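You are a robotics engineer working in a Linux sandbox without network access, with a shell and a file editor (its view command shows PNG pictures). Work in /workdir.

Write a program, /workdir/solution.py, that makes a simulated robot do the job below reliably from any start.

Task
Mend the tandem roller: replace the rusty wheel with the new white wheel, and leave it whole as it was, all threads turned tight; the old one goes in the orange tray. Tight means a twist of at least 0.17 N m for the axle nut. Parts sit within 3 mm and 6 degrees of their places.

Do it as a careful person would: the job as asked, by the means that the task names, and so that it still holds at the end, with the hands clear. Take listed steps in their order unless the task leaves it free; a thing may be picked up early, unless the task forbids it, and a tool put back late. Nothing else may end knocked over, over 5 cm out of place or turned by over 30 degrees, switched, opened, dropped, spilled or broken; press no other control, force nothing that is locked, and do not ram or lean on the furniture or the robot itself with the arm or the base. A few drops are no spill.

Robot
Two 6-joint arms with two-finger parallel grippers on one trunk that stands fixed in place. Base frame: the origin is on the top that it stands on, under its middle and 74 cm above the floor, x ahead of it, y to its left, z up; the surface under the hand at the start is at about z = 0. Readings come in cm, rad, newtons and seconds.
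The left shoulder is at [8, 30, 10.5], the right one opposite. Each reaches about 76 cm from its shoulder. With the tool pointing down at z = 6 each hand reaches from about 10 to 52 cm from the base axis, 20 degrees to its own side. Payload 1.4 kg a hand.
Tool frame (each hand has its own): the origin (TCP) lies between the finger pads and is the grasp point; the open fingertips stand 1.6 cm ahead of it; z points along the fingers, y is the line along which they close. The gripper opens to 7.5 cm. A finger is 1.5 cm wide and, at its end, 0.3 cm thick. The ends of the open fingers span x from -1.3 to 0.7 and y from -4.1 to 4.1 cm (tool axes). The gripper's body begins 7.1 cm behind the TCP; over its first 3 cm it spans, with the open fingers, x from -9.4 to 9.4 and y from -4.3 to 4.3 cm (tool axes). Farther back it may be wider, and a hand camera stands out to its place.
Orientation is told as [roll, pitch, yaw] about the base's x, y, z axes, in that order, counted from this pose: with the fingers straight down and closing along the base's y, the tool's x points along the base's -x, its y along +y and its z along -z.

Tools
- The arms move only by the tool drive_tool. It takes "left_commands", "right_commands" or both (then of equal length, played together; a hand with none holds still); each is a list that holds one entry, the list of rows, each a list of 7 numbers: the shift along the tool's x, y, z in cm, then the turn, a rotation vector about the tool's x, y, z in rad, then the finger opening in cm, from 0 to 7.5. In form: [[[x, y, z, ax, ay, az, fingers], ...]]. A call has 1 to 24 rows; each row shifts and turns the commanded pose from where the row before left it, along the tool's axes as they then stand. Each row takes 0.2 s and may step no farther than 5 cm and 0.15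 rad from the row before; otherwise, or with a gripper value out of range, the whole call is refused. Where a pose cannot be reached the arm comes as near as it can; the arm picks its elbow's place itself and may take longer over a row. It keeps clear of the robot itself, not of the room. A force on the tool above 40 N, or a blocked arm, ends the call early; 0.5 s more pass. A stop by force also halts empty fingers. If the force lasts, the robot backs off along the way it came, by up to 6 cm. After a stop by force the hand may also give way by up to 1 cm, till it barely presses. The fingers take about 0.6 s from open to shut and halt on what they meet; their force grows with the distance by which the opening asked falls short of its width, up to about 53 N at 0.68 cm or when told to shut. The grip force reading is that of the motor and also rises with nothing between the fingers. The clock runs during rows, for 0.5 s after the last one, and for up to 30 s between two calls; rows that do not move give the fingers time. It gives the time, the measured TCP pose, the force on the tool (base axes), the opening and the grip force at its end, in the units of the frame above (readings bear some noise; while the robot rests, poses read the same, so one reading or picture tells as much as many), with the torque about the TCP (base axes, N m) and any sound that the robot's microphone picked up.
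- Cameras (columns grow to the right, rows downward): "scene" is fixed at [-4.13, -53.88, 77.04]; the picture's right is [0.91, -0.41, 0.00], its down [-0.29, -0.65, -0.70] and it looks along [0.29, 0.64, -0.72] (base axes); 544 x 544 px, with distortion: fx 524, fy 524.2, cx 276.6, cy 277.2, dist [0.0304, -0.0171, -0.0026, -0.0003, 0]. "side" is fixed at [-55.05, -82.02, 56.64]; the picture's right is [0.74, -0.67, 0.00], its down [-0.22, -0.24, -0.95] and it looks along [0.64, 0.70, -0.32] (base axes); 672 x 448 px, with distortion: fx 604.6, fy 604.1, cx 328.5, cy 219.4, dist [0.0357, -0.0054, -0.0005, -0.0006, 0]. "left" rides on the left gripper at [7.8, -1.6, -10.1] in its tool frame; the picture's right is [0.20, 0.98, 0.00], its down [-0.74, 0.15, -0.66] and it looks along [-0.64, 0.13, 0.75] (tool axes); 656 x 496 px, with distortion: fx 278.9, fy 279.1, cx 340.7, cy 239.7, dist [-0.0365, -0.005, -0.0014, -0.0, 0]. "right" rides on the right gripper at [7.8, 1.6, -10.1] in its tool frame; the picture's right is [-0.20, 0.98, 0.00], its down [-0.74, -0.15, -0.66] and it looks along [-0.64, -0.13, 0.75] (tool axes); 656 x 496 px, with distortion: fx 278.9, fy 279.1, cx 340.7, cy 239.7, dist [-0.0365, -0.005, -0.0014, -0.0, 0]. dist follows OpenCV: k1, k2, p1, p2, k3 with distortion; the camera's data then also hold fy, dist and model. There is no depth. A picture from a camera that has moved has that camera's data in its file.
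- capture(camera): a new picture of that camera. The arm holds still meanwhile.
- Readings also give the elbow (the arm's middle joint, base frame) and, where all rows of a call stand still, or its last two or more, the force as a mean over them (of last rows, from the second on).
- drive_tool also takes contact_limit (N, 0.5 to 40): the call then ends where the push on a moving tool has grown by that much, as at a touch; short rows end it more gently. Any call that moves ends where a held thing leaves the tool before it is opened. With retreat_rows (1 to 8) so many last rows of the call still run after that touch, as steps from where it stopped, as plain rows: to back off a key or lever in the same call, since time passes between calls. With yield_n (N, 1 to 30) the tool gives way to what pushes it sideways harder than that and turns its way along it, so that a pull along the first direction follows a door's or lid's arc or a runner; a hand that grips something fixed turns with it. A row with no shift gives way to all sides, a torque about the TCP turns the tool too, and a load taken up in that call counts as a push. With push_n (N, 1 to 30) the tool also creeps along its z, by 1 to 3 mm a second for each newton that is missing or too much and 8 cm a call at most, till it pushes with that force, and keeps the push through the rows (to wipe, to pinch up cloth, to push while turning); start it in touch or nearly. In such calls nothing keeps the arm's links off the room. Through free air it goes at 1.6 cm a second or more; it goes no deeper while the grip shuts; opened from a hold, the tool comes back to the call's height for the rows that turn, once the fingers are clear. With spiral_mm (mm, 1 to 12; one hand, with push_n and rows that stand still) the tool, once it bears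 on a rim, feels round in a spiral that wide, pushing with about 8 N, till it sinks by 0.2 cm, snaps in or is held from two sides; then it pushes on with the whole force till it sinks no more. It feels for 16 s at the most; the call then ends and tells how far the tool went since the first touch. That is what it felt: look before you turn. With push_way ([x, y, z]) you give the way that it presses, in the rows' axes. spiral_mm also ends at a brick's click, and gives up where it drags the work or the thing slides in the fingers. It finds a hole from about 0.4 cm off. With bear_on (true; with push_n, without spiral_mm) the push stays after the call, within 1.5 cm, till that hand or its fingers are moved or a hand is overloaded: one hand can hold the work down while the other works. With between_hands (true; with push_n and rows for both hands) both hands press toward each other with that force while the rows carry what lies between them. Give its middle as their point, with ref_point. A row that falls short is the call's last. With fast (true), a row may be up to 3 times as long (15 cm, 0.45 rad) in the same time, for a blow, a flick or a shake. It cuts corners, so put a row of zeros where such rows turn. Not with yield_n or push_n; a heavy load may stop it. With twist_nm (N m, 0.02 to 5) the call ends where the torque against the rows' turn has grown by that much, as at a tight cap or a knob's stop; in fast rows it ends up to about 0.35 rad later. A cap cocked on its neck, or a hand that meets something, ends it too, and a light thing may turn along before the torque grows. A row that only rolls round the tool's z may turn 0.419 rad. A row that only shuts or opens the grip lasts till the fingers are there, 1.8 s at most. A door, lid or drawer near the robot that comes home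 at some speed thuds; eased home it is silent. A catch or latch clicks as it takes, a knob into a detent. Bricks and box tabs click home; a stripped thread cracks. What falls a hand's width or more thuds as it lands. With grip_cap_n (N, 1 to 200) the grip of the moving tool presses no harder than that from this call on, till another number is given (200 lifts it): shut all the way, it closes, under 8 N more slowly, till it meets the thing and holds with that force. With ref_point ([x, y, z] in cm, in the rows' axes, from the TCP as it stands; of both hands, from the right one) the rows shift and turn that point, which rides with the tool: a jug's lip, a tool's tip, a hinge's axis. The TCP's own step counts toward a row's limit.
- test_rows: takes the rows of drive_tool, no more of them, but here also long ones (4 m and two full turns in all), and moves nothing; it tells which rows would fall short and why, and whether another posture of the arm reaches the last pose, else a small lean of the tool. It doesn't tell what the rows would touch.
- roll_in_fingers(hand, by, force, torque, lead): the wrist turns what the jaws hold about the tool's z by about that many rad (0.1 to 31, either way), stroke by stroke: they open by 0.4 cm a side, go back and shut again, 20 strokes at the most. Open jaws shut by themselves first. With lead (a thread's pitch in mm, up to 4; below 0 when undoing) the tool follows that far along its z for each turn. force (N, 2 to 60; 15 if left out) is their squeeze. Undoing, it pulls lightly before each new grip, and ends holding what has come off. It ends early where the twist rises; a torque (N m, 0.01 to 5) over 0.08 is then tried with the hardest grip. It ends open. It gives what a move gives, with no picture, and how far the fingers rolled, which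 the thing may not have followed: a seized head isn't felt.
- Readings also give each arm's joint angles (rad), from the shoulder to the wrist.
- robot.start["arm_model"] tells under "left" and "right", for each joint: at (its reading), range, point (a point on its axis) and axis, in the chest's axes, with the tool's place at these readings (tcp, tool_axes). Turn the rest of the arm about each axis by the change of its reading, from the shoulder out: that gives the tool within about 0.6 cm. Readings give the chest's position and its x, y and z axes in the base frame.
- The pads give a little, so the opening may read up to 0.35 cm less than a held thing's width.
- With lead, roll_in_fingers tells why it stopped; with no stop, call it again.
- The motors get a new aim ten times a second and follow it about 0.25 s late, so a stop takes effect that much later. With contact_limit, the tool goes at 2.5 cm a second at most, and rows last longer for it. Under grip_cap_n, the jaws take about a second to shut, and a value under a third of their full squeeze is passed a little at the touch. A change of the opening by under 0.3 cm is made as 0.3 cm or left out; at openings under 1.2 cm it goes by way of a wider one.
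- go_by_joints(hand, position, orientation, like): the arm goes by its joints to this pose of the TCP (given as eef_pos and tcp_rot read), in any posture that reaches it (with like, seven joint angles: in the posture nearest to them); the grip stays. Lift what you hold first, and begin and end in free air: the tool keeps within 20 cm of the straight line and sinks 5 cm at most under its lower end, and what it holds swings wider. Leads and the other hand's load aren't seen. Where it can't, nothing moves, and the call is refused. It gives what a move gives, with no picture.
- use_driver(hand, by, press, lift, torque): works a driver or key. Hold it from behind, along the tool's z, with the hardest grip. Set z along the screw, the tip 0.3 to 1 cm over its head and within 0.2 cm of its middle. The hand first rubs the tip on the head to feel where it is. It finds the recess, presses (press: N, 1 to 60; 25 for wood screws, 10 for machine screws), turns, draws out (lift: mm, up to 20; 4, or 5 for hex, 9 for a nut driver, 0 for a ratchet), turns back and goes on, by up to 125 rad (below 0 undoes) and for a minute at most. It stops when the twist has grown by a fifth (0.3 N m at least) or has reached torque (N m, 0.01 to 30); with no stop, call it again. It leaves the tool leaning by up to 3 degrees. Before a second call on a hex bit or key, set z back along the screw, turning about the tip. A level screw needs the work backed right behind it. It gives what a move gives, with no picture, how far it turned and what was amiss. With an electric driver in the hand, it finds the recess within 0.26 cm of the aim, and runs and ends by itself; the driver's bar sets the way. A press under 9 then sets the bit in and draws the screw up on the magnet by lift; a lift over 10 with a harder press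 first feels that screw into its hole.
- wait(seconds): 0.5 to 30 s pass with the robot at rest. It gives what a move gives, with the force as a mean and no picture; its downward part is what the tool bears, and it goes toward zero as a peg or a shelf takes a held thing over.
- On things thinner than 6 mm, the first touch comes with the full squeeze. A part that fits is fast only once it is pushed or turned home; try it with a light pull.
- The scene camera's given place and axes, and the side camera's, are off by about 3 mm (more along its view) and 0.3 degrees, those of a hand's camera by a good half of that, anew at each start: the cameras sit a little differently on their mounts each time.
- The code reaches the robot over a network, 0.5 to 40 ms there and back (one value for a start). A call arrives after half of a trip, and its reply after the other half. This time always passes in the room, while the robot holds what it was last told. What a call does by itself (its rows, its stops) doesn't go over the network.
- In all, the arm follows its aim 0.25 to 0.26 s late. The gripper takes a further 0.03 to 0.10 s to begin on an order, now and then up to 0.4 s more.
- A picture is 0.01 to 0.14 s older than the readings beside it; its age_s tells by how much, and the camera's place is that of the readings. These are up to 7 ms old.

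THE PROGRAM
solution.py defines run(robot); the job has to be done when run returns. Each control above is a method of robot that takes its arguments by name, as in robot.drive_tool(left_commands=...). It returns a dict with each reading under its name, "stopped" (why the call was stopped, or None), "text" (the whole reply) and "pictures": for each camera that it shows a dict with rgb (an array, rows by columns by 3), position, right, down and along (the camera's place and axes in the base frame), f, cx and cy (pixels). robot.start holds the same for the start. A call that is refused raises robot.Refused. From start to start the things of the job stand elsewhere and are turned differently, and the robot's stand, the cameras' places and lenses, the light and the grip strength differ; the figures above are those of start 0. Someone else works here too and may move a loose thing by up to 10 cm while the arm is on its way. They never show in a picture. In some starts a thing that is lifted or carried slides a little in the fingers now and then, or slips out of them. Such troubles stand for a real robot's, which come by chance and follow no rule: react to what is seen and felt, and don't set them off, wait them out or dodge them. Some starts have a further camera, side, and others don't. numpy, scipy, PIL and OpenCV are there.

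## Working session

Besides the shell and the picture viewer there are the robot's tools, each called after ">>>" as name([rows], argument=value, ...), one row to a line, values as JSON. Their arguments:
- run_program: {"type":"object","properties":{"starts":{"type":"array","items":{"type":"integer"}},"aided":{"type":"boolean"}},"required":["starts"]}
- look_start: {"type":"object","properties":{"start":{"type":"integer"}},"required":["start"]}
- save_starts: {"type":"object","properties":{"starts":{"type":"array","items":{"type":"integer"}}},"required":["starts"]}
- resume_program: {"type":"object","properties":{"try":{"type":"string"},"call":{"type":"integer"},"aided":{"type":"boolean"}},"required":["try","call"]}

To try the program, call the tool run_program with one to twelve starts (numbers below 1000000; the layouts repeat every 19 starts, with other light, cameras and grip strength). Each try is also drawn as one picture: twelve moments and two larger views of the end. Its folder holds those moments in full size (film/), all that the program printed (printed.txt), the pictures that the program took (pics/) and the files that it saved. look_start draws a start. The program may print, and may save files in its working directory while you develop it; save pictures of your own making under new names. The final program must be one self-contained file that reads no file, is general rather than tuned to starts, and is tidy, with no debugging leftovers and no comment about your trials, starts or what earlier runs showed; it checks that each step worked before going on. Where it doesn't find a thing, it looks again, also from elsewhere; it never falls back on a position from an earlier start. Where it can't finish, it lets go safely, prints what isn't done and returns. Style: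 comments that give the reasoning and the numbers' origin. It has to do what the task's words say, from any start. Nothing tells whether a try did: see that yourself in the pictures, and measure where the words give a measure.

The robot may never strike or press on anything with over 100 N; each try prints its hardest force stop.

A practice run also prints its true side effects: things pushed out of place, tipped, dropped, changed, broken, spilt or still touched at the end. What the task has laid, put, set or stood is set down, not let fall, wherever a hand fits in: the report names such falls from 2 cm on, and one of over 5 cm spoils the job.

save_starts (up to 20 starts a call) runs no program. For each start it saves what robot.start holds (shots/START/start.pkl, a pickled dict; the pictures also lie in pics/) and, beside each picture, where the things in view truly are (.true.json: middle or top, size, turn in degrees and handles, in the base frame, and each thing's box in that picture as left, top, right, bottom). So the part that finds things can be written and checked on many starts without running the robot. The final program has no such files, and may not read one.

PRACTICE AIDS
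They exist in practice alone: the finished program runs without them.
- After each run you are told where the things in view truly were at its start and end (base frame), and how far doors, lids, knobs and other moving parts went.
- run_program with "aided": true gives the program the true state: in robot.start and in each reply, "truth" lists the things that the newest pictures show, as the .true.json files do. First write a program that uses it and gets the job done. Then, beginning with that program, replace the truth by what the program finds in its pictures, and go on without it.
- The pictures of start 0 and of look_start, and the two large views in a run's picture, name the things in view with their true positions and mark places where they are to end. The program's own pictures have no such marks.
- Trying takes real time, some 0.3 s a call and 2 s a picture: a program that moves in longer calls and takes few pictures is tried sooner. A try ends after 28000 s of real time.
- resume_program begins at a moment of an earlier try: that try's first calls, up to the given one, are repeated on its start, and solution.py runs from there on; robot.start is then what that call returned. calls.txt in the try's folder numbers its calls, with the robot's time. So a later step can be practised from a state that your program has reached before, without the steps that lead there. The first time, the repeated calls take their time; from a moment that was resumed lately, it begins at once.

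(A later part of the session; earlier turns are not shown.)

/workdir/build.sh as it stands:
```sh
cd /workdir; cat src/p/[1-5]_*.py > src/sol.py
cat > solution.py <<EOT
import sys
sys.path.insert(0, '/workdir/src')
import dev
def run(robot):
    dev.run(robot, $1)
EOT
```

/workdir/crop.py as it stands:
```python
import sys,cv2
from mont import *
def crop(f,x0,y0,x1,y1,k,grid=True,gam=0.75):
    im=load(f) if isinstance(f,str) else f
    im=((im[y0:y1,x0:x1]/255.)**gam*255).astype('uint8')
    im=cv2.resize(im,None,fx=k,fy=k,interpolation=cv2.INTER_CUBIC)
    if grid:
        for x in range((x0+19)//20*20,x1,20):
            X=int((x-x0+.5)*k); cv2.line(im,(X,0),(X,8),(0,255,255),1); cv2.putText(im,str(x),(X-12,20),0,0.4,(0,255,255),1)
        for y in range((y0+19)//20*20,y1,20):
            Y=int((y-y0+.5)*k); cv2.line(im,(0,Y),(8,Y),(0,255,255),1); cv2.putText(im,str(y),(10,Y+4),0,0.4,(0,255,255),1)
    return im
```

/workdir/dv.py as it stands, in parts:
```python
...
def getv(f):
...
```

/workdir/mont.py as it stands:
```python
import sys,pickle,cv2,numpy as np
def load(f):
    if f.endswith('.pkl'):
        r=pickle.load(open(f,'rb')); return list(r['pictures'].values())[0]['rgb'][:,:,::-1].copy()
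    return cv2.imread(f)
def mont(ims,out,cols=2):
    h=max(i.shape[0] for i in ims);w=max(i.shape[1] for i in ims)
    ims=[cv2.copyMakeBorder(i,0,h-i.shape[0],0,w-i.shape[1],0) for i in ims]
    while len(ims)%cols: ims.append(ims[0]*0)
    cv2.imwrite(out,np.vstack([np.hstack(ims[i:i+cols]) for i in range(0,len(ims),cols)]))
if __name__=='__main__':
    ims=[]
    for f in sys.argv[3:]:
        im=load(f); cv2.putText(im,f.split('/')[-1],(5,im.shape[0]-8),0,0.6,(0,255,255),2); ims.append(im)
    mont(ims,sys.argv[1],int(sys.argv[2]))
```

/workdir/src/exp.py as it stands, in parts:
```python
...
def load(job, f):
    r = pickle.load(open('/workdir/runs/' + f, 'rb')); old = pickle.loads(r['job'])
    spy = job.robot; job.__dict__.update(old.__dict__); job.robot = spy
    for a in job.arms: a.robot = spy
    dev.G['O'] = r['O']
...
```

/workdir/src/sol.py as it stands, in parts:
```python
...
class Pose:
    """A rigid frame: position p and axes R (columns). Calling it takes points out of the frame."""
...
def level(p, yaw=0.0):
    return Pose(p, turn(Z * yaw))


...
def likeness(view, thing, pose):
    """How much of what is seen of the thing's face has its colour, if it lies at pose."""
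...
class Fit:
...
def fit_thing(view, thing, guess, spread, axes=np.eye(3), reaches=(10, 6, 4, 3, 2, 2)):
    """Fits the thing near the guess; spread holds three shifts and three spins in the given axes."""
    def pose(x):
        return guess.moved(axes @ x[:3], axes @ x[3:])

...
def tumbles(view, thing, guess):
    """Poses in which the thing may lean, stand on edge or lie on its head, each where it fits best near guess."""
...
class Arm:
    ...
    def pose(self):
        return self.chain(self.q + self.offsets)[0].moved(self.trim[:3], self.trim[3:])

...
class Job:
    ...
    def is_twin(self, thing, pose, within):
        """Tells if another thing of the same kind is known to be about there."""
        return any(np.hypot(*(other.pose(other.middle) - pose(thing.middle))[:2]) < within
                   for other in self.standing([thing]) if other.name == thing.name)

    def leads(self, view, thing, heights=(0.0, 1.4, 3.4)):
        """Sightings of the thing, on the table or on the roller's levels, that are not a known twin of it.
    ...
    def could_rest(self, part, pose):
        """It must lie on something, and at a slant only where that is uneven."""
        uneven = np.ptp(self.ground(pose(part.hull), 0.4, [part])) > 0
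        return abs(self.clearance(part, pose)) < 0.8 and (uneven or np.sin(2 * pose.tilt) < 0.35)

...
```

View /workdir/runs/045_start408/film.png

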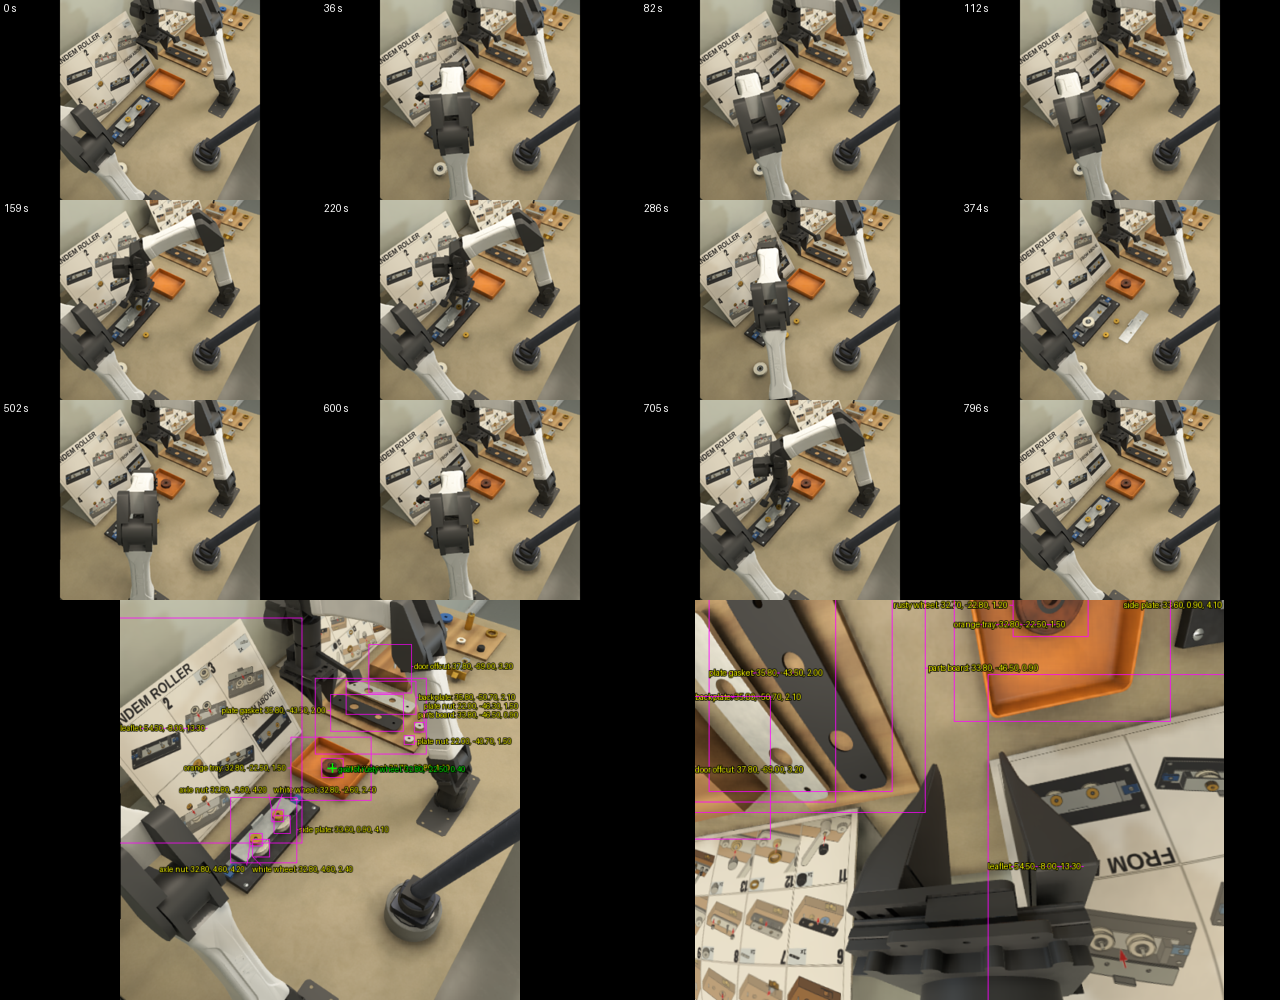

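```bash
cd /workdir/runs/045_start408; ls; ls film; ls pics | wc -l; head -c 1500 calls.txt; cat printed.txt; ls pics | head -20
```

```text
calls.txt
film
film.png
pics
printed.txt
solution.py
00_0s.png
01_36s.png
02_82s.png
03_112s.png
04_159s.png
05_220s.png
06_286s.png
07_374s.png
08_502s.png
09_600s.png
10_705s.png
11_796s.png
206
1 0.1 s capture
2 0.1 s capture
3 0.1 s capture
4 2.3 s go_by_joints
5 6.1 s drive_tool
6 6.1 s capture
7 6.8 s capture
8 10.8 s drive_tool
9 11.5 s go_by_joints
10 15.7 s drive_tool
11 15.7 s capture
12 19.6 s drive_tool
13 19.7 s capture
14 25.9 s drive_tool
15 26.6 s go_by_joints
16 30.3 s drive_tool
17 30.4 s capture
18 36.1 s drive_tool
19 36.9 s drive_tool
20 36.9 s capture
21 38.2 s drive_tool
22 39.0 s drive_tool
23 43.5 s drive_tool
24 48.2 s drive_tool
25 49.0 s drive_tool
26 53.5 s drive_tool
27 58.2 s drive_tool
28 59.0 s drive_tool
29 59.0 s capture
30 63.6 s drive_tool
31 68.1 s drive_tool
32 72.7 s drive_tool
33 77.4 s drive_tool
34 81.9 s drive_tool
35 86.7 s drive_tool
36 86.7 s capture
37 91.4 s drive_tool
38 96.3 s drive_tool
39 101.2 s drive_tool
40 106.0 s drive_tool
41 106.7 s drive_tool
42 107.4 s drive_tool
43 112.4 s drive_tool
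44 117.1 s drive_tool
45 117.8 s drive_tool
46 117.8 s capture
47 122.8 s drive_tool
48 127.6 s drive_tool
49 132.5 s drive_tool
50 133.4 s drive_tool
51 134.3 s drive_tool
52 134.3 s capture
53 134.4 s capture
54 134.4 s capture
55 139.8 s drive_tool
56 141.3 s drive_tool
57 141.3 s capture
58 142.7 s drive_tool
59 143.8 s drive_tool
60 145.1 s drive_tool
61 145.1 s capture
62 146.6 s drive_tool
63 150.5 s drive_tool
64 151.2 s go_by_joints
65 155.6 s drive_tool
66 155.6 s capture
67 156.6 s drive_tool
68 157.9 s drive_tool
69 158.6 s drive_tool
70 163.1 s drive_tool
71 167.9 s drive_tool
72 168.6 s drive_tool
73 173.1 s driveThe roller is mended.
000_left.json
000_left.png
000_right.json
000_right.png
000_scene.json
000_scene.png
000_side.json
000_side.png
001_left.json
001_left.png
002_right.json
002_right.png
003_scene.json
003_scene.png
007_left.json
007_left.png
008_scene.json
008_scene.png
013_right.json
013_right.png
```

```bash
cd /workdir/runs/045_start408; python - <<'EOF'
import cv2,glob,numpy as np,json
fs=sorted(glob.glob('pics/*_scene.png'))
a=cv2.imread(fs[0],0).astype(np.float32); t=a[100:170,10:110]
for f in fs:
    b=cv2.imread(f,0).astype(np.float32)
    r=cv2.matchTemplate(b[80:190,0:130],t,cv2.TM_CCOEFF_NORMED); print(f,np.unravel_index(r.argmax(),r.shape),r.max().round(2))
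for f in sorted(glob.glob('film/*')):
    b=cv2.imread(f,0); b=cv2.resize(b,a.shape[::-1]).astype(np.float32)
    r=cv2.matchTemplate(b[80:190,0:130],t,cv2.TM_CCOEFF_NORMED); print(f,np.unravel_index(r.argmax(),r.shape),r.max().round(2))
for f in sorted(glob.glob('pics/*_right.json')):
    d=json.load(open(f)); print(f,np.round(d['position'],1),np.round(d['along'],2))
EOF
```

```text
pics/000_scene.png (np.int64(20), np.int64(10)) 1.0
pics/003_scene.png (np.int64(20), np.int64(10)) 1.0
pics/008_scene.png (np.int64(20), np.int64(10)) 1.0
pics/069_scene.png (np.int64(20), np.int64(10)) 1.0
pics/132_scene.png (np.int64(20), np.int64(10)) 1.0
pics/141_scene.png (np.int64(20), np.int64(10)) 1.0
pics/157_scene.png (np.int64(20), np.int64(10)) 1.0
pics/166_scene.png (np.int64(20), np.int64(10)) 1.0
pics/199_scene.png (np.int64(18), np.int64(3)) 0.73
pics/236_scene.png (np.int64(18), np.int64(3)) 0.73
film/00_0s.png (np.int64(3), np.int64(30)) 0.18
film/01_36s.png (np.int64(3), np.int64(30)) 0.18
film/02_82s.png (np.int64(3), np.int64(30)) 0.18
film/03_112s.png (np.int64(3), np.int64(30)) 0.18
film/04_159s.png (np.int64(3), np.int64(30)) 0.18
film/05_220s.png (np.int64(3), np.int64(30)) 0.18
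film/06_286s.png (np.int64(3), np.int64(30)) 0.18
film/07_374s.png (np.int64(0), np.int64(30)) 0.16
film/08_502s.png (np.int64(0), np.int64(30)) 0.16
film/09_600s.png (np.int64(0), np.int64(30)) 0.16
film/10_705s.png (np.int64(0), np.int64(30)) 0.16
film/11_796s.png (np.int64(0), np.int64(30)) 0.16
pics/000_right.json [ 32.2 -27.9  22.5] [ 0.62 -0.13 -0.77]
pics/002_right.json [ 32.2 -27.9  22.5] [ 0.62 -0.13 -0.77]
pics/013_right.json [23.8 -5.7 20.3] [ 0.52  0.41 -0.75]
pics/015_right.json [ 24.2 -27.   19.1] [ 0.66 -0.07 -0.75]
pics/084_right.json [31.6  5.4 18. ] [ 0.07 -0.64 -0.76]
pics/096_right.json [31.8  5.4 16. ] [ 0.07 -0.64 -0.76]
pics/110_right.json [31.8  5.3 16.1] [ 0.06 -0.65 -0.76]
pics/123_right.json [31.7  5.2 16.5] [ 0.09 -0.64 -0.77]
pics/131_right.json [39.9 -6.3 17.6] [-0.61  0.28 -0.74]
pics/133_right.json [39.9 -6.3 17.6] [-0.61  0.28 -0.74]
pics/136_right.json [18.8 -8.8 13.2] [ 0.44  0.48 -0.76]
pics/140_right.json [18.8 -8.9 14.4] [ 0.44  0.48 -0.76]
pics/142_right.json [18.8 -8.9 14.4] [ 0.44  0.48 -0.76]
pics/172_right.json [ 21.3 -24.2  19.3] [ 0.66  0.06 -0.75]
pics/174_right.json [27.4 -8.4 17.7] [ 0.44  0.49 -0.75]
pics/182_right.json [27.3 -8.3 17.8] [ 0.43  0.48 -0.76]
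pics/185_right.json [ 24.8 -22.6  16.3] [ 0.67  0.03 -0.74]
pics/186_right.json [ 24.8 -22.6  16.3] [ 0.67  0.03 -0.74]
pics/188_right.json [ 25.2 -24.9  13.2] [ 0.63  0.19 -0.76]
pics/192_right.json [ 25.1 -25.   15.2] [ 0.62  0.19 -0.76]
pics/196_right.json [ 24.9 -27.1  19.3] [ 0.65 -0.08 -0.75]
pics/198_right.json [ 36.6 -26.3  19.6] [ 0.63 -0.14 -0.76]
pics/201_right.json [23.4 -9.  19.2] [ 0.52  0.38 -0.76]
pics/203_right.json [ 27.5 -12.   19.2] [ 0.23  0.62 -0.75]
pics/206_right.json [ 10.6 -18.6  19.5] [ 0.43  0.5  -0.75]
pics/208_right.json [ 14.9 -20.4  19.3] [ 0.08  0.66 -0.74]
pics/210_right.json [  9.3 -16.5  19.5] [ 0.54  0.35 -0.77]
pics/232_right.json [  9.8 -13.2  19.2] [ 0.33  0.56 -0.76]
pics/235_right.json [ 21.7 -15.2  20.3] [ 0.55  0.35 -0.76]
pics/238_right.json [23.7 -7.8 19.4] [ 0.52  0.39 -0.76]
pics/391_right.json [39.5 -6.7 18.5] [-0.58  0.32 -0.75]
pics/400_right.json [39.4 -6.5 16.2] [-0.58  0.33 -0.75]
pics/408_right.json [39.6 -6.7 16.1] [-0.58  0.33 -0.75]
pics/415_right.json [39.6 -6.6 15.8] [-0.58  0.33 -0.75]
pics/420_right.json [29.2 -9.9 15.9] [ 0.3   0.59 -0.75]
```

```bash
cd /workdir/runs/045_start408; python - <<'EOF'
import cv2,glob,numpy as np
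n=['003_scene','008_scene','015_right','196_right','198_right','199_scene','201_right','203_right','206_right','208_right','210_right','232_right']
ims=[]
for k in n:
    im=cv2.resize(cv2.imread(f'pics/{k}.png'),(400,330)); cv2.putText(im,k,(3,18),0,.6,(0,255,255),2); ims.append(im)
cv2.imwrite('/workdir/tmp/m408.png',np.vstack([np.hstack(ims[i:i+4]) for i in range(0,12,4)]))
EOF
ls pics | grep png | tr '\n' ' '; sed -n 145,200p calls.txt | tr '\n' ';'
```

```text
000_left.png 000_right.png 000_scene.png 000_side.png 001_left.png 002_right.png 003_scene.png 007_left.png 008_scene.png 013_right.png 015_right.png 020_left.png 024_left.png 036_left.png 046_left.png 060_left.png 068_left.png 069_scene.png 070_left.png 073_left.png 078_left.png 084_right.png 096_right.png 110_right.png 123_right.png 131_right.png 132_scene.png 133_right.png 136_right.png 140_right.png 141_scene.png 142_right.png 147_left.png 156_left.png 157_scene.png 158_left.png 160_left.png 165_left.png 166_scene.png 172_right.png 174_right.png 182_right.png 185_right.png 186_right.png 188_right.png 192_right.png 196_right.png 198_right.png 199_scene.png 201_right.png 203_right.png 206_right.png 208_right.png 210_right.png 215_left.png 217_left.png 219_left.png 232_right.png 235_right.png 236_scene.png 238_right.png 242_left.png 248_left.png 251_left.png 257_left.png 259_left.png 261_left.png 263_left.png 265_left.png 267_left.png 269_left.png 271_left.png 276_left.png 281_left.png 286_left.png 289_left.png 296_left.png 298_left.png 300_left.png 304_left.png 307_left.png 311_left.png 314_left.png 316_left.png 318_left.png 320_left.png 324_left.png 327_left.png 336_left.png 344_left.png 352_left.png 357_left.png 368_left.png 374_left.png 377_left.png 379_left.png 381_left.png 385_left.png 391_right.png 400_right.png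 408_right.png 415_right.png 420_right.png 145 308.4 s drive_tool;146 308.4 s capture;147 310.5 s drive_tool;148 311.2 s drive_tool;149 312.0 s drive_tool;150 312.9 s drive_tool;151 314.7 s drive_tool;152 315.6 s drive_tool;153 315.6 s capture;154 316.7 s drive_tool;155 319.9 s drive_tool;156 319.9 s capture;157 319.9 s capture;158 321.4 s drive_tool;159 321.4 s capture;160 322.6 s drive_tool;161 323.7 s drive_tool;162 325.0 s drive_tool;163 325.0 s capture;164 326.6 s drive_tool;165 328.5 s drive_tool;166 328.5 s capture;167 332.5 s drive_tool;168 332.5 s capture;169 333.4 s capture;170 338.2 s drive_tool;171 338.2 s capture;172 344.4 s drive_tool;173 344.4 s capture;174 351.4 s drive_tool;175 351.4 s capture;176 358.1 s drive_tool;177 358.1 s capture;178 365.9 s drive_tool;179 365.9 s capture;180 373.9 s drive_tool;181 374.6 s go_by_joints;182 380.2 s drive_tool;183 380.2 s capture;184 386.8 s drive_tool;185 386.8 s capture;186 392.6 s drive_tool;187 392.6 s capture;188 394.1 s drive_tool;189 394.9 s drive_tool;190 395.6 s drive_tool;191 396.3 s drive_tool;192 397.6 s drive_tool;193 400.2 s drive_tool;194 401.7 s drive_tool;195 406.7 s drive_tool;196 407.4 s drive_tool;197 408.1 s go_by_joints;198 413.5 s drive_tool;199 413.5 s capture;200 420.9 s drive_tool;
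```

View /workdir/tmp/m408.png

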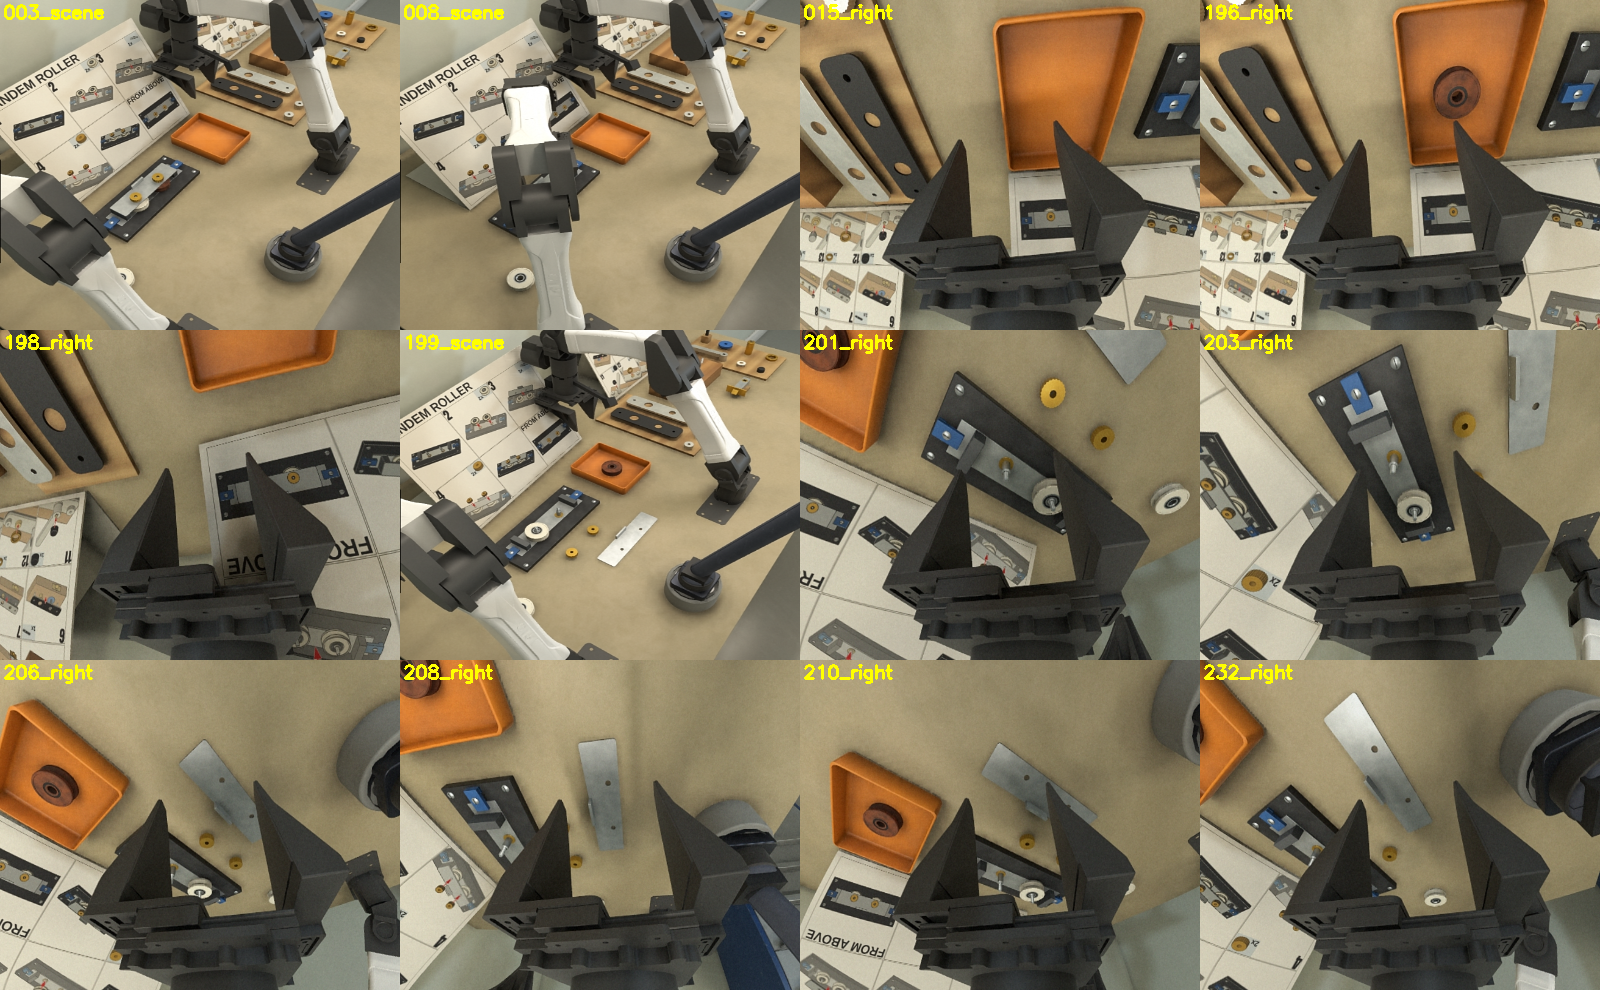

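```bash
cd /workdir; sh build.sh "only=range(9)"; cat solution.py
```

```text
import sys
sys.path.insert(0, '/workdir/src')
import dev
def run(robot):
    dev.run(robot, only=range(9))
```

>>> run_program(starts=[408])

```text
start 408: the program ran to its end; ended at 895 s after 415 calls; force stops 0; side effects: none; picture: runs/046_start408/film.png
truly, at the start (base frame, cm): white wheel middle [32.8, 4.6, 2.4], turned -90.0 degrees; white wheel middle [23.2, 21.3, 0.8], turned 55.0 degrees; side plate middle [33.5, 1.0, 4.1], turned -90.0 degrees; axle nut middle [32.8, 4.6, 4.2], turned -90.0 degrees; axle nut middle [32.8, -2.6, 4.2], turned -90.0 degrees; rusty wheel middle [32.8, -2.6, 2.4], turned -90.0 degrees; orange tray top [32.8, -22.5, 0.4], turned -90.0 degrees; orange tray middle [32.8, -22.5, 1.5], turned -90.0 degrees; plate gasket middle [35.8, -43.5, 2.0], turned 0.0 degrees; parts board middle [33.8, -46.5, 0.9], turned -90.0 degrees; plate nut middle [22.0, -40.7, 1.5], turned -90.0 degrees; backplate middle [35.8, -50.7, 2.1], turned 0.0 degrees; leaflet middle [53.0, -7.9, 13.3], turned -91.0 degrees; plate nut middle [22.0, -46.3, 1.5], turned -90.0 degrees; thumb turn middle [22.0, -52.1, 1.9], turned -90.0 degrees; door offcut middle [37.8, -69.0, 3.2], turned -90.0 degrees
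truly, at the end (base frame, cm): white wheel middle [32.8, 4.6, 2.4], turned -90.0 degrees; white wheel middle [32.8, -2.6, 2.4], turned 114.0 degrees; side plate middle [17.4, -5.7, 0.8], turned -90.0 degrees; axle nut middle [24.2, 5.1, 0.7], turned -44.0 degrees; axle nut middle [24.0, -3.2, 0.7], turned -16.0 degrees; rusty wheel middle [32.6, -22.5, 1.2], turned -151.0 degrees; orange tray top [32.8, -22.5, 0.4], turned -90.0 degrees; orange tray middle [32.8, -22.5, 1.5], turned -90.0 degrees; plate gasket middle [35.8, -43.5, 2.0], turned 0.0 degrees; parts board middle [33.8, -46.5, 0.9], turned -90.0 degrees; backplate middle [35.8, -50.7, 2.1], turned 0.0 degrees; plate nut middle [22.0, -40.7, 1.5], turned -90.0 degrees; plate nut middle [22.0, -46.3, 1.5], turned -90.0 degrees; leaflet middle [55.8, -8.9, 13.3], turned -84.0 degrees; thumb turn middle [22.0, -52.1, 1.9], turned -90.0 degrees; door offcut middle [37.8, -69.0, 3.2], turned -90.0 degrees
Trouble: the new white wheel is not between the fingers.
Trouble: the new white wheel is not between the fingers.
Trouble: the new white wheel is not between the fingers.
Trouble: the new white wheel is not between the fingers.
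done
```

```bash
cd /workdir; sed -n '1,25p' runs/046_start408/log.txt | cut -c1-200; sed -n '/STEP 8/,$p' runs/046_start408/log.txt | cut -c1-190 | head -120
```

```text
[2 0s] === STEP 0 find the roller real 2s
[3 0s] overview scene
[3 0s] go left [30.55  3.96 10.  ] -47 tilt 0
[6 6s] === STEP 1 find the tray and the new wheel real 17s
[7 6s] overview scene
[7 6s] go right [-2.22 -2.63 10.  ] 50 tilt 0
[7 6s] go left [ 7.23 27.67 11.4 ] 0 tilt 1
[11 16s] look right 150 0.98 corr [-0.    0.73 -0.19] [-0.6 -0.1  1.1] at [-2.38 -1.79  9.95] yaw 51 tilt 0.6 w 7.51
[11 16s] go right [ -0.   -28.63   9.  ] 7 tilt 0
[13 19s] look right 74 0.86 corr [-0.33  0.07 -0.02] [0.1 0.  0.6] at [ -0.44 -28.79   8.86] yaw 7 tilt 0.1 w 7.51
[13 19s]    NOT1 new white wheel 24 0.27 [ 11.15 -27.44  -0.06] tilt 0.1 yaw 0.0 0.95 
[13 19s]    NOT5 new white wheel 24 0.27 [ 11.15 -27.44  -0.06] tilt 0.1 yaw 0.0 0.95 
[13 19s]    seen180 new white wheel 37 0.76 [  8.25 -27.24   1.29] tilt 43.3 yaw -0.2 0.74 
[13 19s] === STEP 2 make room for both hands real 46s
[13 19s] === STEP 3 take the first nut off real 46s
[13 19s] go left [-2.05  2.19 10.  ] -47 tilt 0
[13 19s] go right [  7.06 -31.29  12.18] 0 tilt 1
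[17 29s] look left 139 0.96 corr [-0.54  0.66 -0.13] [-1.1  0.9  2.2] at [-2.64  2.79  9.94] yaw -45 tilt 1.3 w 7.51
[17 29s] go left [0.  3.6 5.6] -160 tilt 0
[20 36s] look left 147 0.95 corr [-0.04 -0.05  0.07] [-0.1  0.  -0.3] at [-0.19  3.72  7.29] yaw -160 tilt 0.7 w 3.8
[20 36s]    height axle nut 56 1.0 [-0.05  3.58  3.46] tilt 0.0 yaw 0.2  
[21 37s]    travel [0.  3.6 5.6] -> [-0.14  3.71  5.62] yaw -160 tilt 0.3 w 3.8 g 0.0 F [-1.0, -1.0, 1.6] T -0.03
[22 42s]    roll 235 [-0.18  3.62  5.66] yaw 73 tilt 0.1 w 2.23 g 46.8 F [2.0, -1.3, 0.2] T -0.04 
[23 46s]    roll -233 [0.05 3.86 5.33] yaw -160 tilt 0.7 w 3.83 g 0.0 F [2.7, -5.2, -0.1] T 0.02 
[27 49s]    settle 0.98 calls 4
[178 336s] === STEP 8 put the new wheel on real 746s
[178 336s] go right [ -0.01 -28.27   9.  ] 7 tilt 0
[179 337s]    travel [ -0.15 -23.53   6.33] -> [ -0.18 -23.53   6.47] yaw 0 tilt 0.3 w 7.51 g 0.2 F [0.9, 0.5, -2.5] T -0.02
[181 339s] look right 78 0.9 corr [-0.02  0.05 -0.03] [-0.   0.   0.2] at [ -0.07 -28.29   8.98] yaw 8 tilt 0.0 w 7.51
[181 339s]    seen1 new white wheel 36 0.73 [  7.69 -27.14   1.88] tilt 43.9 yaw -0.7 0.65 
[181 339s]    NOT1 new white wheel 25 0.28 [  8.19 -27.17   1.46] tilt 0.4 yaw -0.2 0.56 
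[181 339s]    NOT36 new white wheel 34 0.68 [  3.15 -27.52   3.99] tilt 84.2 yaw -1.7 0.0 
[181 339s] go right [  7.79 -27.17   4.75] 15 tilt 0
[183 342s] look right 41 0.89 corr [ 0.06 -0.06  0.01] [-0.  -0.1 -0.3] at [  8.02 -27.14   8.45] yaw 15 tilt 0.2 w 6.29
[183 342s]    NOT1 new white wheel 24 0.32 [  7.1  -27.23   2.43] tilt 47.8 yaw -0.4 0.0 
[183 342s]    NOT1 new white wheel 23 0.26 [  7.86 -27.28   2.09] tilt 0.6 yaw -0.7 0.32 
[183 342s]    NOT36 new white wheel 22 0.46 [  5.1  -29.03   4.6 ] tilt 94.1 yaw -171.6 0.0 
[184 342s] overview scene
[184 342s] go right [  0.18 -25.48   9.  ] 13 tilt 0
[186 346s] look right 98 0.93 corr [-0.06 -0.09  0.02] [-0.1  0.1 -0. ] at [  0.03 -25.55   9.35] yaw 13 tilt 0.1 w 7.51
[186 346s]    NOT1 new white wheel 21 0.24 [  9.49 -23.21   3.35] tilt 0.3 yaw -0.0 1.0 
[186 346s]    NOT5 new white wheel 22 0.25 [ 11.15 -27.39   0.08] tilt 0.4 yaw -0.0 0.94 
[186 346s]    seen180 new white wheel 31 0.69 [ 14.11 -28.55   2.36] tilt 85.2 yaw -4.2 1.0 
[186 346s] go right [ 13.95 -29.33   4.26] 0 tilt 0
[188 353s] look right 0 0.0 NOFIX [0. 0. 0.] [0. 0. 0.] at [ 13.87 -29.29   9.42] yaw 0 tilt 0.3 w 6.29
[188 353s]    NOT1 new white wheel 9 0.19 [ 14.25 -28.58   2.43] tilt 85.4 yaw -4.1 0.47 
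[188 353s]    NOT1 new white wheel 15 0.17 [ 13.88 -29.32   1.64] tilt 0.2 yaw -4.2 0.47 
[188 353s]    NOT36 new white wheel 29 0.6 [ 15.34 -33.06   4.02] tilt 98.4 yaw -158.6 0.0 
[188 353s] go right [  0.05 -27.78   9.  ] 8 tilt 0
[190 356s] look right 83 0.91 corr [-0.02  0.04  0.01] [ 0.2  0.  -0.1] at [ -0.09 -27.67   8.92] yaw 8 tilt 0.4 w 7.51
[190 356s]    NOT1 new white wheel 19 0.22 [ 11.77 -25.69   0.11] tilt 0.5 yaw -0.0 0.12 
[190 356s]    NOT3 new white wheel 19 0.22 [ 11.77 -25.69   0.11] tilt 0.5 yaw -0.0 0.12 
[190 356s]    NOT108 new white wheel 32 0.65 [  6.53 -26.86   1.31] tilt 46.8 yaw 0.2 0.0 
[190 356s] go right [  0.05 -27.78   9.  ] 43 tilt 0
[192 361s] look right 77 1.0 corr [0.01 0.01 0.04] [ 0.1 -0.   0. ] at [ -0.06 -27.8    9.11] yaw 43 tilt 0.4 w 7.51
[192 361s]    NOT1 new white wheel 14 0.19 [ 11.89 -25.93  -0.02] tilt 0.3 yaw 0.0 0.07 
[192 361s]    NOT3 new white wheel 14 0.19 [ 11.89 -25.93  -0.02] tilt 0.3 yaw 0.0 0.07 
[192 361s]    seen108 new white wheel 23 0.62 [-0.42  0.3   2.97] tilt 39.3 yaw -0.0 0.96 
[192 361s] go right [-2.4  -5.47  9.  ] 47 tilt 0
[194 366s] look right 134 0.96 corr [ 0.11 -0.05 -0.1 ] [-0.3  0.   0.1] at [-2.54 -5.62  9.  ] yaw 47 tilt 0.3 w 7.51
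[194 366s]    NOT1 new white wheel 13 0.15 [-0.44 -3.44  1.41] tilt 0.0 yaw -0.0 0.82 
[194 366s]    NOT5 new white wheel 13 0.15 [-0.44 -3.44  1.41] tilt 0.0 yaw -0.0 0.82 
[194 366s]    NOT180 new white wheel 47 0.84 [-0.35  3.19  2.04] tilt 1.5 yaw -0.1 1.0 
[194 366s] go right [-2.4  -5.47  9.  ] 82 tilt 0
[196 372s] look right 161 0.99 corr [-0.06 -0.05 -0.02] [-0.1  0.4 -0.1] at [-2.49 -5.54  8.73] yaw 81 tilt 0.7 w 7.51
[196 372s]    NOT1 new white wheel 16 0.18 [-0.24 -3.33  1.43] tilt 0.2 yaw 0.0 0.77 
[196 372s]    NOT5 new white wheel 25 0.28 [ 0.59 -7.83  1.26] tilt 0.1 yaw 0.0 0.74 
[196 372s]    NOT180 new white wheel 77 0.88 [-0.08  3.4   1.73] tilt 0.1 yaw 0.0 1.0 
[196 372s] go right [  7.06 -31.29  12.18] 0 tilt 1
[198 379s] overview scene
[198 379s] go right [-16.5  -13.34   9.  ] 61 tilt 0
[201 384s] look right 35 1.0 corr [0.01 0.05 0.06] [ 0.1 -0.1  0. ] at [-16.53 -13.17   9.09] yaw 61 tilt 0.1 w 7.51
[201 384s]    NOT1 new white wheel 18 0.2 [-15.96 -12.05  -0.14] tilt 0.4 yaw 0.0 0.92 
[201 384s]    NOT5 new white wheel 26 0.34 [  7.42 -17.59   3.37] tilt 0.5 yaw -0.0 0.78 
[201 384s]    NOT180 new white wheel 35 0.7 [ -1.5  -18.     5.72] tilt 85.0 yaw -0.1 0.0 
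[201 384s] go right [-16.5  -13.34   9.  ] 96 tilt 0
[203 390s] look right 71 0.84 corr [-0.03 -0.01 -0.06] [ 0.  -0.1 -0. ] at [-16.51 -13.36   8.98] yaw 95 tilt 0.5 w 7.51
[203 390s]    NOT1 new white wheel 14 0.16 [-15.75 -12.2   -0.06] tilt 0.2 yaw 0.0 0.94 
[203 390s]    NOT5 new white wheel 26 0.3 [-15.69  -2.17   0.07] tilt 0.9 yaw 0.0 0.98 
[203 390s]    seen180 new white wheel 31 0.65 [-17.45 -13.39   2.44] tilt 89.5 yaw 0.7 1.0 
[203 390s] go left [-16.93   3.32   9.  ] -69 tilt 0
[203 390s] go right [  7.06 -31.29  12.18] 0 tilt 1
[207 404s] look left 94 0.92 corr [-0.04  0.02  0.1 ] [-0.  -0.2  0.2] at [-16.88   3.23   8.9 ] yaw -68 tilt 0.3 w 7.51
[207 404s]    NOT1 new white wheel 21 0.24 [-15.84   0.34   0.03] tilt 0.3 yaw -0.0 1.0 
[207 404s]    NOT5 new white wheel 21 0.24 [-15.84   0.34   0.03] tilt 0.3 yaw -0.0 1.0 
[207 404s]    seen180 new white wheel 37 0.74 [-16.31  -4.82   2.44] tilt 99.8 yaw 0.7 1.0 
[207 404s] go left [-17.14  -4.65   4.3 ] -75 tilt 0
[209 410s] look left 57 0.95 corr [ 0.04  0.01 -0.03] [-0.1  0.1  0.2] at [-17.1   -4.67   9.04] yaw -75 tilt 0.2 w 6.29
[209 410s]    seen1 new white wheel 33 0.67 [-17.86  -4.71   2.29] tilt 81.3 yaw -179.6 1.0 
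[209 410s]    NOT5 new white wheel 26 0.3 [-15.89  -0.48  -0.11] tilt 0.1 yaw 0.0 1.0 
[209 410s]    seen180 new white wheel 31 0.62 [-15.47   1.91   2.26] tilt 88.8 yaw 0.1 0.8 
[209 410s] PRINT roll_over [-17.08  -4.67   2.49] [0.99 0.01 0.15]
[209 410s] go left [-17.08  -4.67   3.69] 0 tilt 0
[211 418s] look left 40 0.95 corr [-0.12 -0.04 -0.01] [ 0.1  0.1 -0.3] at [-17.09  -4.74   9.07] yaw 0 tilt 0.3 w 6.29
[212 420s]    travel [-17.08  -4.67   3.69] -> [-17.01  -4.57   3.75] yaw 1 tilt 0.2 w 6.29 g 0.0 F [-0.8, -1.9, 2.3] T -0.05
[213 421s]    jaws 3.8 [-17.02  -4.53   3.49] yaw 1 tilt 0.2 w 3.8 g 0.2 F [0.1, -0.9, 0.4] T -0.02
[213 421s] PRINT Trouble: the new white wheel is not between the fingers.
[213 421s] RECOVER left new white wheel
[215 423s]    jaws 6.3 [-17.07  -4.53   3.51] yaw 1 tilt 0.1 w 6.29 g 0.0 F [0.2, -0.6, -0.2] T 0.02
[216 424s]    travel [-17.07  -4.53   6.12] -> [-17.17  -4.45   5.91] yaw 1 tilt 0.4 w 6.29 g 0.1 F [0.3, -0.6, -2.2] T 0.03
[216 424s] go right [-18.15  -7.51   9.  ] 71 tilt 0
[216 424s] go left [ 7.23 27.67 11.4 ] 0 tilt 1
[221 435s] look right 84 0.89 corr [0.   0.   0.03] [-0.1 -0.   0. ] at [-18.07  -7.34   8.83] yaw 71 tilt 0.3 w 7.51
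[221 435s]    NOT1 new white wheel 13 0.15 [-17.2   -4.65   0.41] tilt 0.1 yaw -179.7 0.65 
[221 435s]    NOT5 new white wheel 13 0.15 [-17.2   -4.65   0.41] tilt 0.1 yaw -179.7 0.65 
[221 435s]    seen180 new white wheel 34 0.68 [-16.34  -6.05   2.35] tilt 104.1 yaw 0.3 1.0 
[221 435s] go right [-17.21  -6.22   4.32] 75 tilt 0
[223 441s] look right 87 0.9 corr [-0.14  0.12  0.02] [ 0.1 -0.   0.3] at [-17.16  -5.97   8.9 ] yaw 76 tilt 0.2 w 6.29
[223 441s]    seen1 new white wheel 32 0.65 [-17.84  -6.04   2.38] tilt 80.4 yaw -179.6 1.0 
[223 441s]    NOT5 new white wheel 14 0.16 [-17.25  -6.29   1.77] tilt 0.3 yaw -179.7 0.64 
[223 441s]    seen180 new white wheel 33 0.69 [-16.19 -12.03   2.3 ] tilt 99.6 yaw 0.4 1.0 
[223 441s] PRINT roll_over [-17.05  -6.04   2.51] [0.99 0.01 0.17]
[223 441s] go left [-17.05  -6.04   3.71] 0 tilt 0
[223 441s] go right [  7.06 -31.29  12.18] 0 tilt 1
[228 457s] look left 49 0.88 corr [0.09 0.03 0.04] [-0.1 -0.2  0.1] at [-17.13  -5.81   9.41] yaw 0 tilt 0.3 w 6.29
[229 459s]    travel [-17.05  -6.04   3.71] -> [-17.03  -5.9    3.84] yaw 0 tilt 0.2 w 6.29 g 0.1 F [-1.0, -0.7, 1.8] T 0.03
[230 460s]    settle 0.93 calls 1
[231 461s]    jaws 3.8 [-17.12  -6.05   3.81] yaw 1 tilt 0.6 w 3.8 g 0.0 F [1.0, 0.2, 1.1] T -0.04
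[231 461s] PRINT Trouble: the new white wheel is not between the fingers.
[231 461s] RECOVER left new white wheel
[233 462s]    jaws 6.3 [-17.09  -6.02   3.82] yaw 1 tilt 0.6 w 6.29 g 0.1 F [0.8, 0.1, -0.9] T -0.01
[234 464s]    travel [-17.09  -6.02   6.15] -> [-17.08  -6.     6.1 ] yaw 1 tilt 0.6 w 6.29 g 0.1 F [-0.3, -1.0, -2.7] T 0.01
[234 464s] go right [-18.09  -8.83   9.  ] 70 tilt 0
[234 464s] go left [ 7.23 27.67 11.4 ] 0 tilt 1
[239 475s] look right 82 0.88 corr [ 0.07 -0.12 -0.01] [-0.1  0.  -0.2] at [-17.91  -8.88   8.82] yaw 69 tilt 0.7 w 7.51
[239 475s]    NOT1 new white wheel 16 0.18 [-17.16  -6.13   0.47] tilt 0.1 yaw -179.6 0.66 
[239 475s]    NOT5 new white wheel 16 0.18 [-17.16  -6.13   0.47] tilt 0.1 yaw -179.6 0.66 
[239 475s]    seen180 new white wheel 37 0.74 [ -4.86 -11.46   4.  ] tilt 98.6 yaw -179.9 0.18 
[239 475s] go right [ -4.3  -12.17   5.18] 45 tilt 0
[241 483s] look right 128 0.96 corr [-0.01  0.13  0.05] [ 0.2 -0.1  0.2] at [ -4.17 -12.28  10.06] yaw 45 tilt 0.2 w 6.29
[241 483s]    NOT1 new white wheel 32 0.65 [ -3.94 -13.13   3.32] tilt 78.5 yaw 0.1 0.13 
[241 483s]    NOT5 new white wheel 21 0.24 [ -4.04 -11.91   2.58] tilt 0.2 yaw 0.1 0.06 
[241 483s]    NOT180 new white wheel 25 0.51 [-14.83  -6.63   2.41] tilt 97.6 yaw 0.5 1.0 
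[242 483s] overview scene
[242 483s] go right [-2.34 -4.02  9.  ] 49 tilt 0
[244 490s] look right 138 0.97 corr [ 0.16 -0.16 -0.1 ] [ 0.   0.1 -0.3] at [-2.37 -4.25  8.82] yaw 49 tilt 0.1 w 7.51
[244 490s]    NOT1 new white wheel 21 0.24 [-0.39 -1.76  1.41] tilt 0.2 yaw 0.0 0.82 
[244 490s]    NOT5 new white wheel 23 0.26 [ 0.17 -6.85  1.34] tilt 0.6 yaw -0.0 0.9 
[244 490s]    seen180 new white wheel 36 0.8 [ 0.12 -6.95  4.02] tilt 91.1 yaw -179.9 0.85 
[244 490s] go right [ 0.18 -7.75  5.71] 45 tilt 0
[245 496s]    travel [-2.37 -4.25 10.7 ] -> [-2.4  -4.27 10.5 ] yaw 49 tilt 0.2 w 7.51 g 0.1 F [-3.0, -4.5, -2.8] T 0.06
[247 498s] look right 157 0.98 corr [-0.2   0.16  0.03] [-0.2  0.2  0.4] at [ 0.   -7.58 10.47] yaw 45 tilt 0.7 w 6.29
[247 498s]    NOT1 new white wheel 31 0.63 [ 0.38 -8.74  3.77] tilt 83.4 yaw 0.1 0.93 
[247 498s]    NOT5 new white wheel 23 0.26 [ 0.46 -7.73  1.49] tilt 0.1 yaw -0.0 0.78 
[247 498s]    seen180 new white wheel 38 0.76 [ -2.43 -10.81   3.55] tilt 87.8 yaw 0.0 0.66 
```

```bash
cd /workdir; export OMP_NUM_THREADS=1 OPENBLAS_NUM_THREADS=1; cat tmp/edge4.py | head -30; cat > tmp/ph1.py <<'EOF'
import sys,re,glob,time; sys.path.insert(0,'/workdir')
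from dv import *
import sol
from multiprocessing import Pool
cases=[(c[0],c[4]) for c in pickle.load(open('tmp/w_cases.pkl','rb')) if 'wheel' in c[4]]
neg=[f for f in sorted(glob.glob('runs/046_start408/v0*_[lr]*.pkl')) if int(f.split('/v')[1][:4]) in [13]+list(range(180,330))]
cases+=[(f,'new white wheel') for f in neg[:40]]
def one(c):
    f,name=c
    v=getv(f); job=v.job
    for a in job.arms: a.__dict__.setdefault('mishaps',[])
    thing={'new white wheel':job.spare,'rusty wheel':job.rusty}[name]
    if thing.pose is None or any(a.part is thing for a in job.arms): return f,name,[],[]
    key={'new white wheel':'white wheel'}.get(name,name)
    tr=[(np.array(t['centre'])-v.r['O'],t['tilt']) for t in v.r['truth'] if t['name']==key and 'centre' in t] if v.r['truth'] else [(np.array([-9.6,20.3,.8]),0),(np.array([0,3.6,2.4]),0)]
    thing.lost=True
    guesses=[level(thing.pose(thing.middle), thing.pose.yaw) * Pose(-thing.middle)]+sorted(job.leads(v, thing), key=thing.pose.apart)[:4]
    out=[]
    for gi,g in enumerate(guesses):
        for p in tumbles(v,thing,g):
            fit=fit_thing(v,thing,p,(1.0, 1.0, 0.5, 0.25, 0.25, 0.25))
            if fit.share>0.6 and fit.count>=22 and likeness(v,thing,fit.pose)>0.15 and not job.is_twin(thing,fit.pose,1.0) and job.could_rest(thing,fit.pose):
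                out.append(fit)
    return f,name,tr,out
if __name__=='__main__':
    cv2.setNumThreads(1)
    with Pool(2) as p: R=p.map(one,cases,2)
    pickle.dump(R,open('tmp/ph_wheel.pkl','wb'))
EOF
(time python tmp/ph1.py) > tmp/ph1.out 2>&1; cat tmp/ph1.out
```

```text
import sys,re,glob,time; sys.path.insert(0,'/workdir')
from dv import *
import sol
from multiprocessing import Pool
cases=pickle.load(open('tmp/edge_cases.pkl','rb'))
def one(c):
    f,g,t,tilt=c
    v=getv(f); job=v.job
    nut=min(job.nuts,key=lambda n: 99 if n.pose is None else np.hypot(*(v.O.inv(n.pose.p)-g)[:2]))
    tr=min([x for x in v.r['truth'] if x['name']=='axle nut' and 'centre' in x],key=lambda x:np.hypot(*(np.array(x['centre'])-v.r['O']-t)[:2]))
    t0=time.process_time(); ok=job.pinpoint(v,nut); dt=time.process_time()-t0
    if not ok: return 'miss',dt,f
    tl=np.degrees(np.arccos(nut.pose.R[2,2])); e=np.hypot(*(v.O.inv(nut.pose(Z*.65))-t)[:2])
    h=abs(np.sin(np.arctan2(*nut.pose.R[1::-1,2])-np.radians(tr['yaw']+90)))
    return ('good' if abs(tl-tilt)<15 and e<0.8 else 'wrong'),dt,f,round(tl),tilt,round(e,2)
if __name__=='__main__':
    cv2.setNumThreads(1)
    with Pool(2) as p: R=p.map(one,cases[::2],4)
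    from collections import Counter
    print(Counter(r[0] for r in R),np.mean([r[1] for r in R]))
    if len(sys.argv)>1:
        for r in R:
            if r[0]!='good': print(r)

real	4m59.576s
user	9m47.251s
sys	0m1.781s
```

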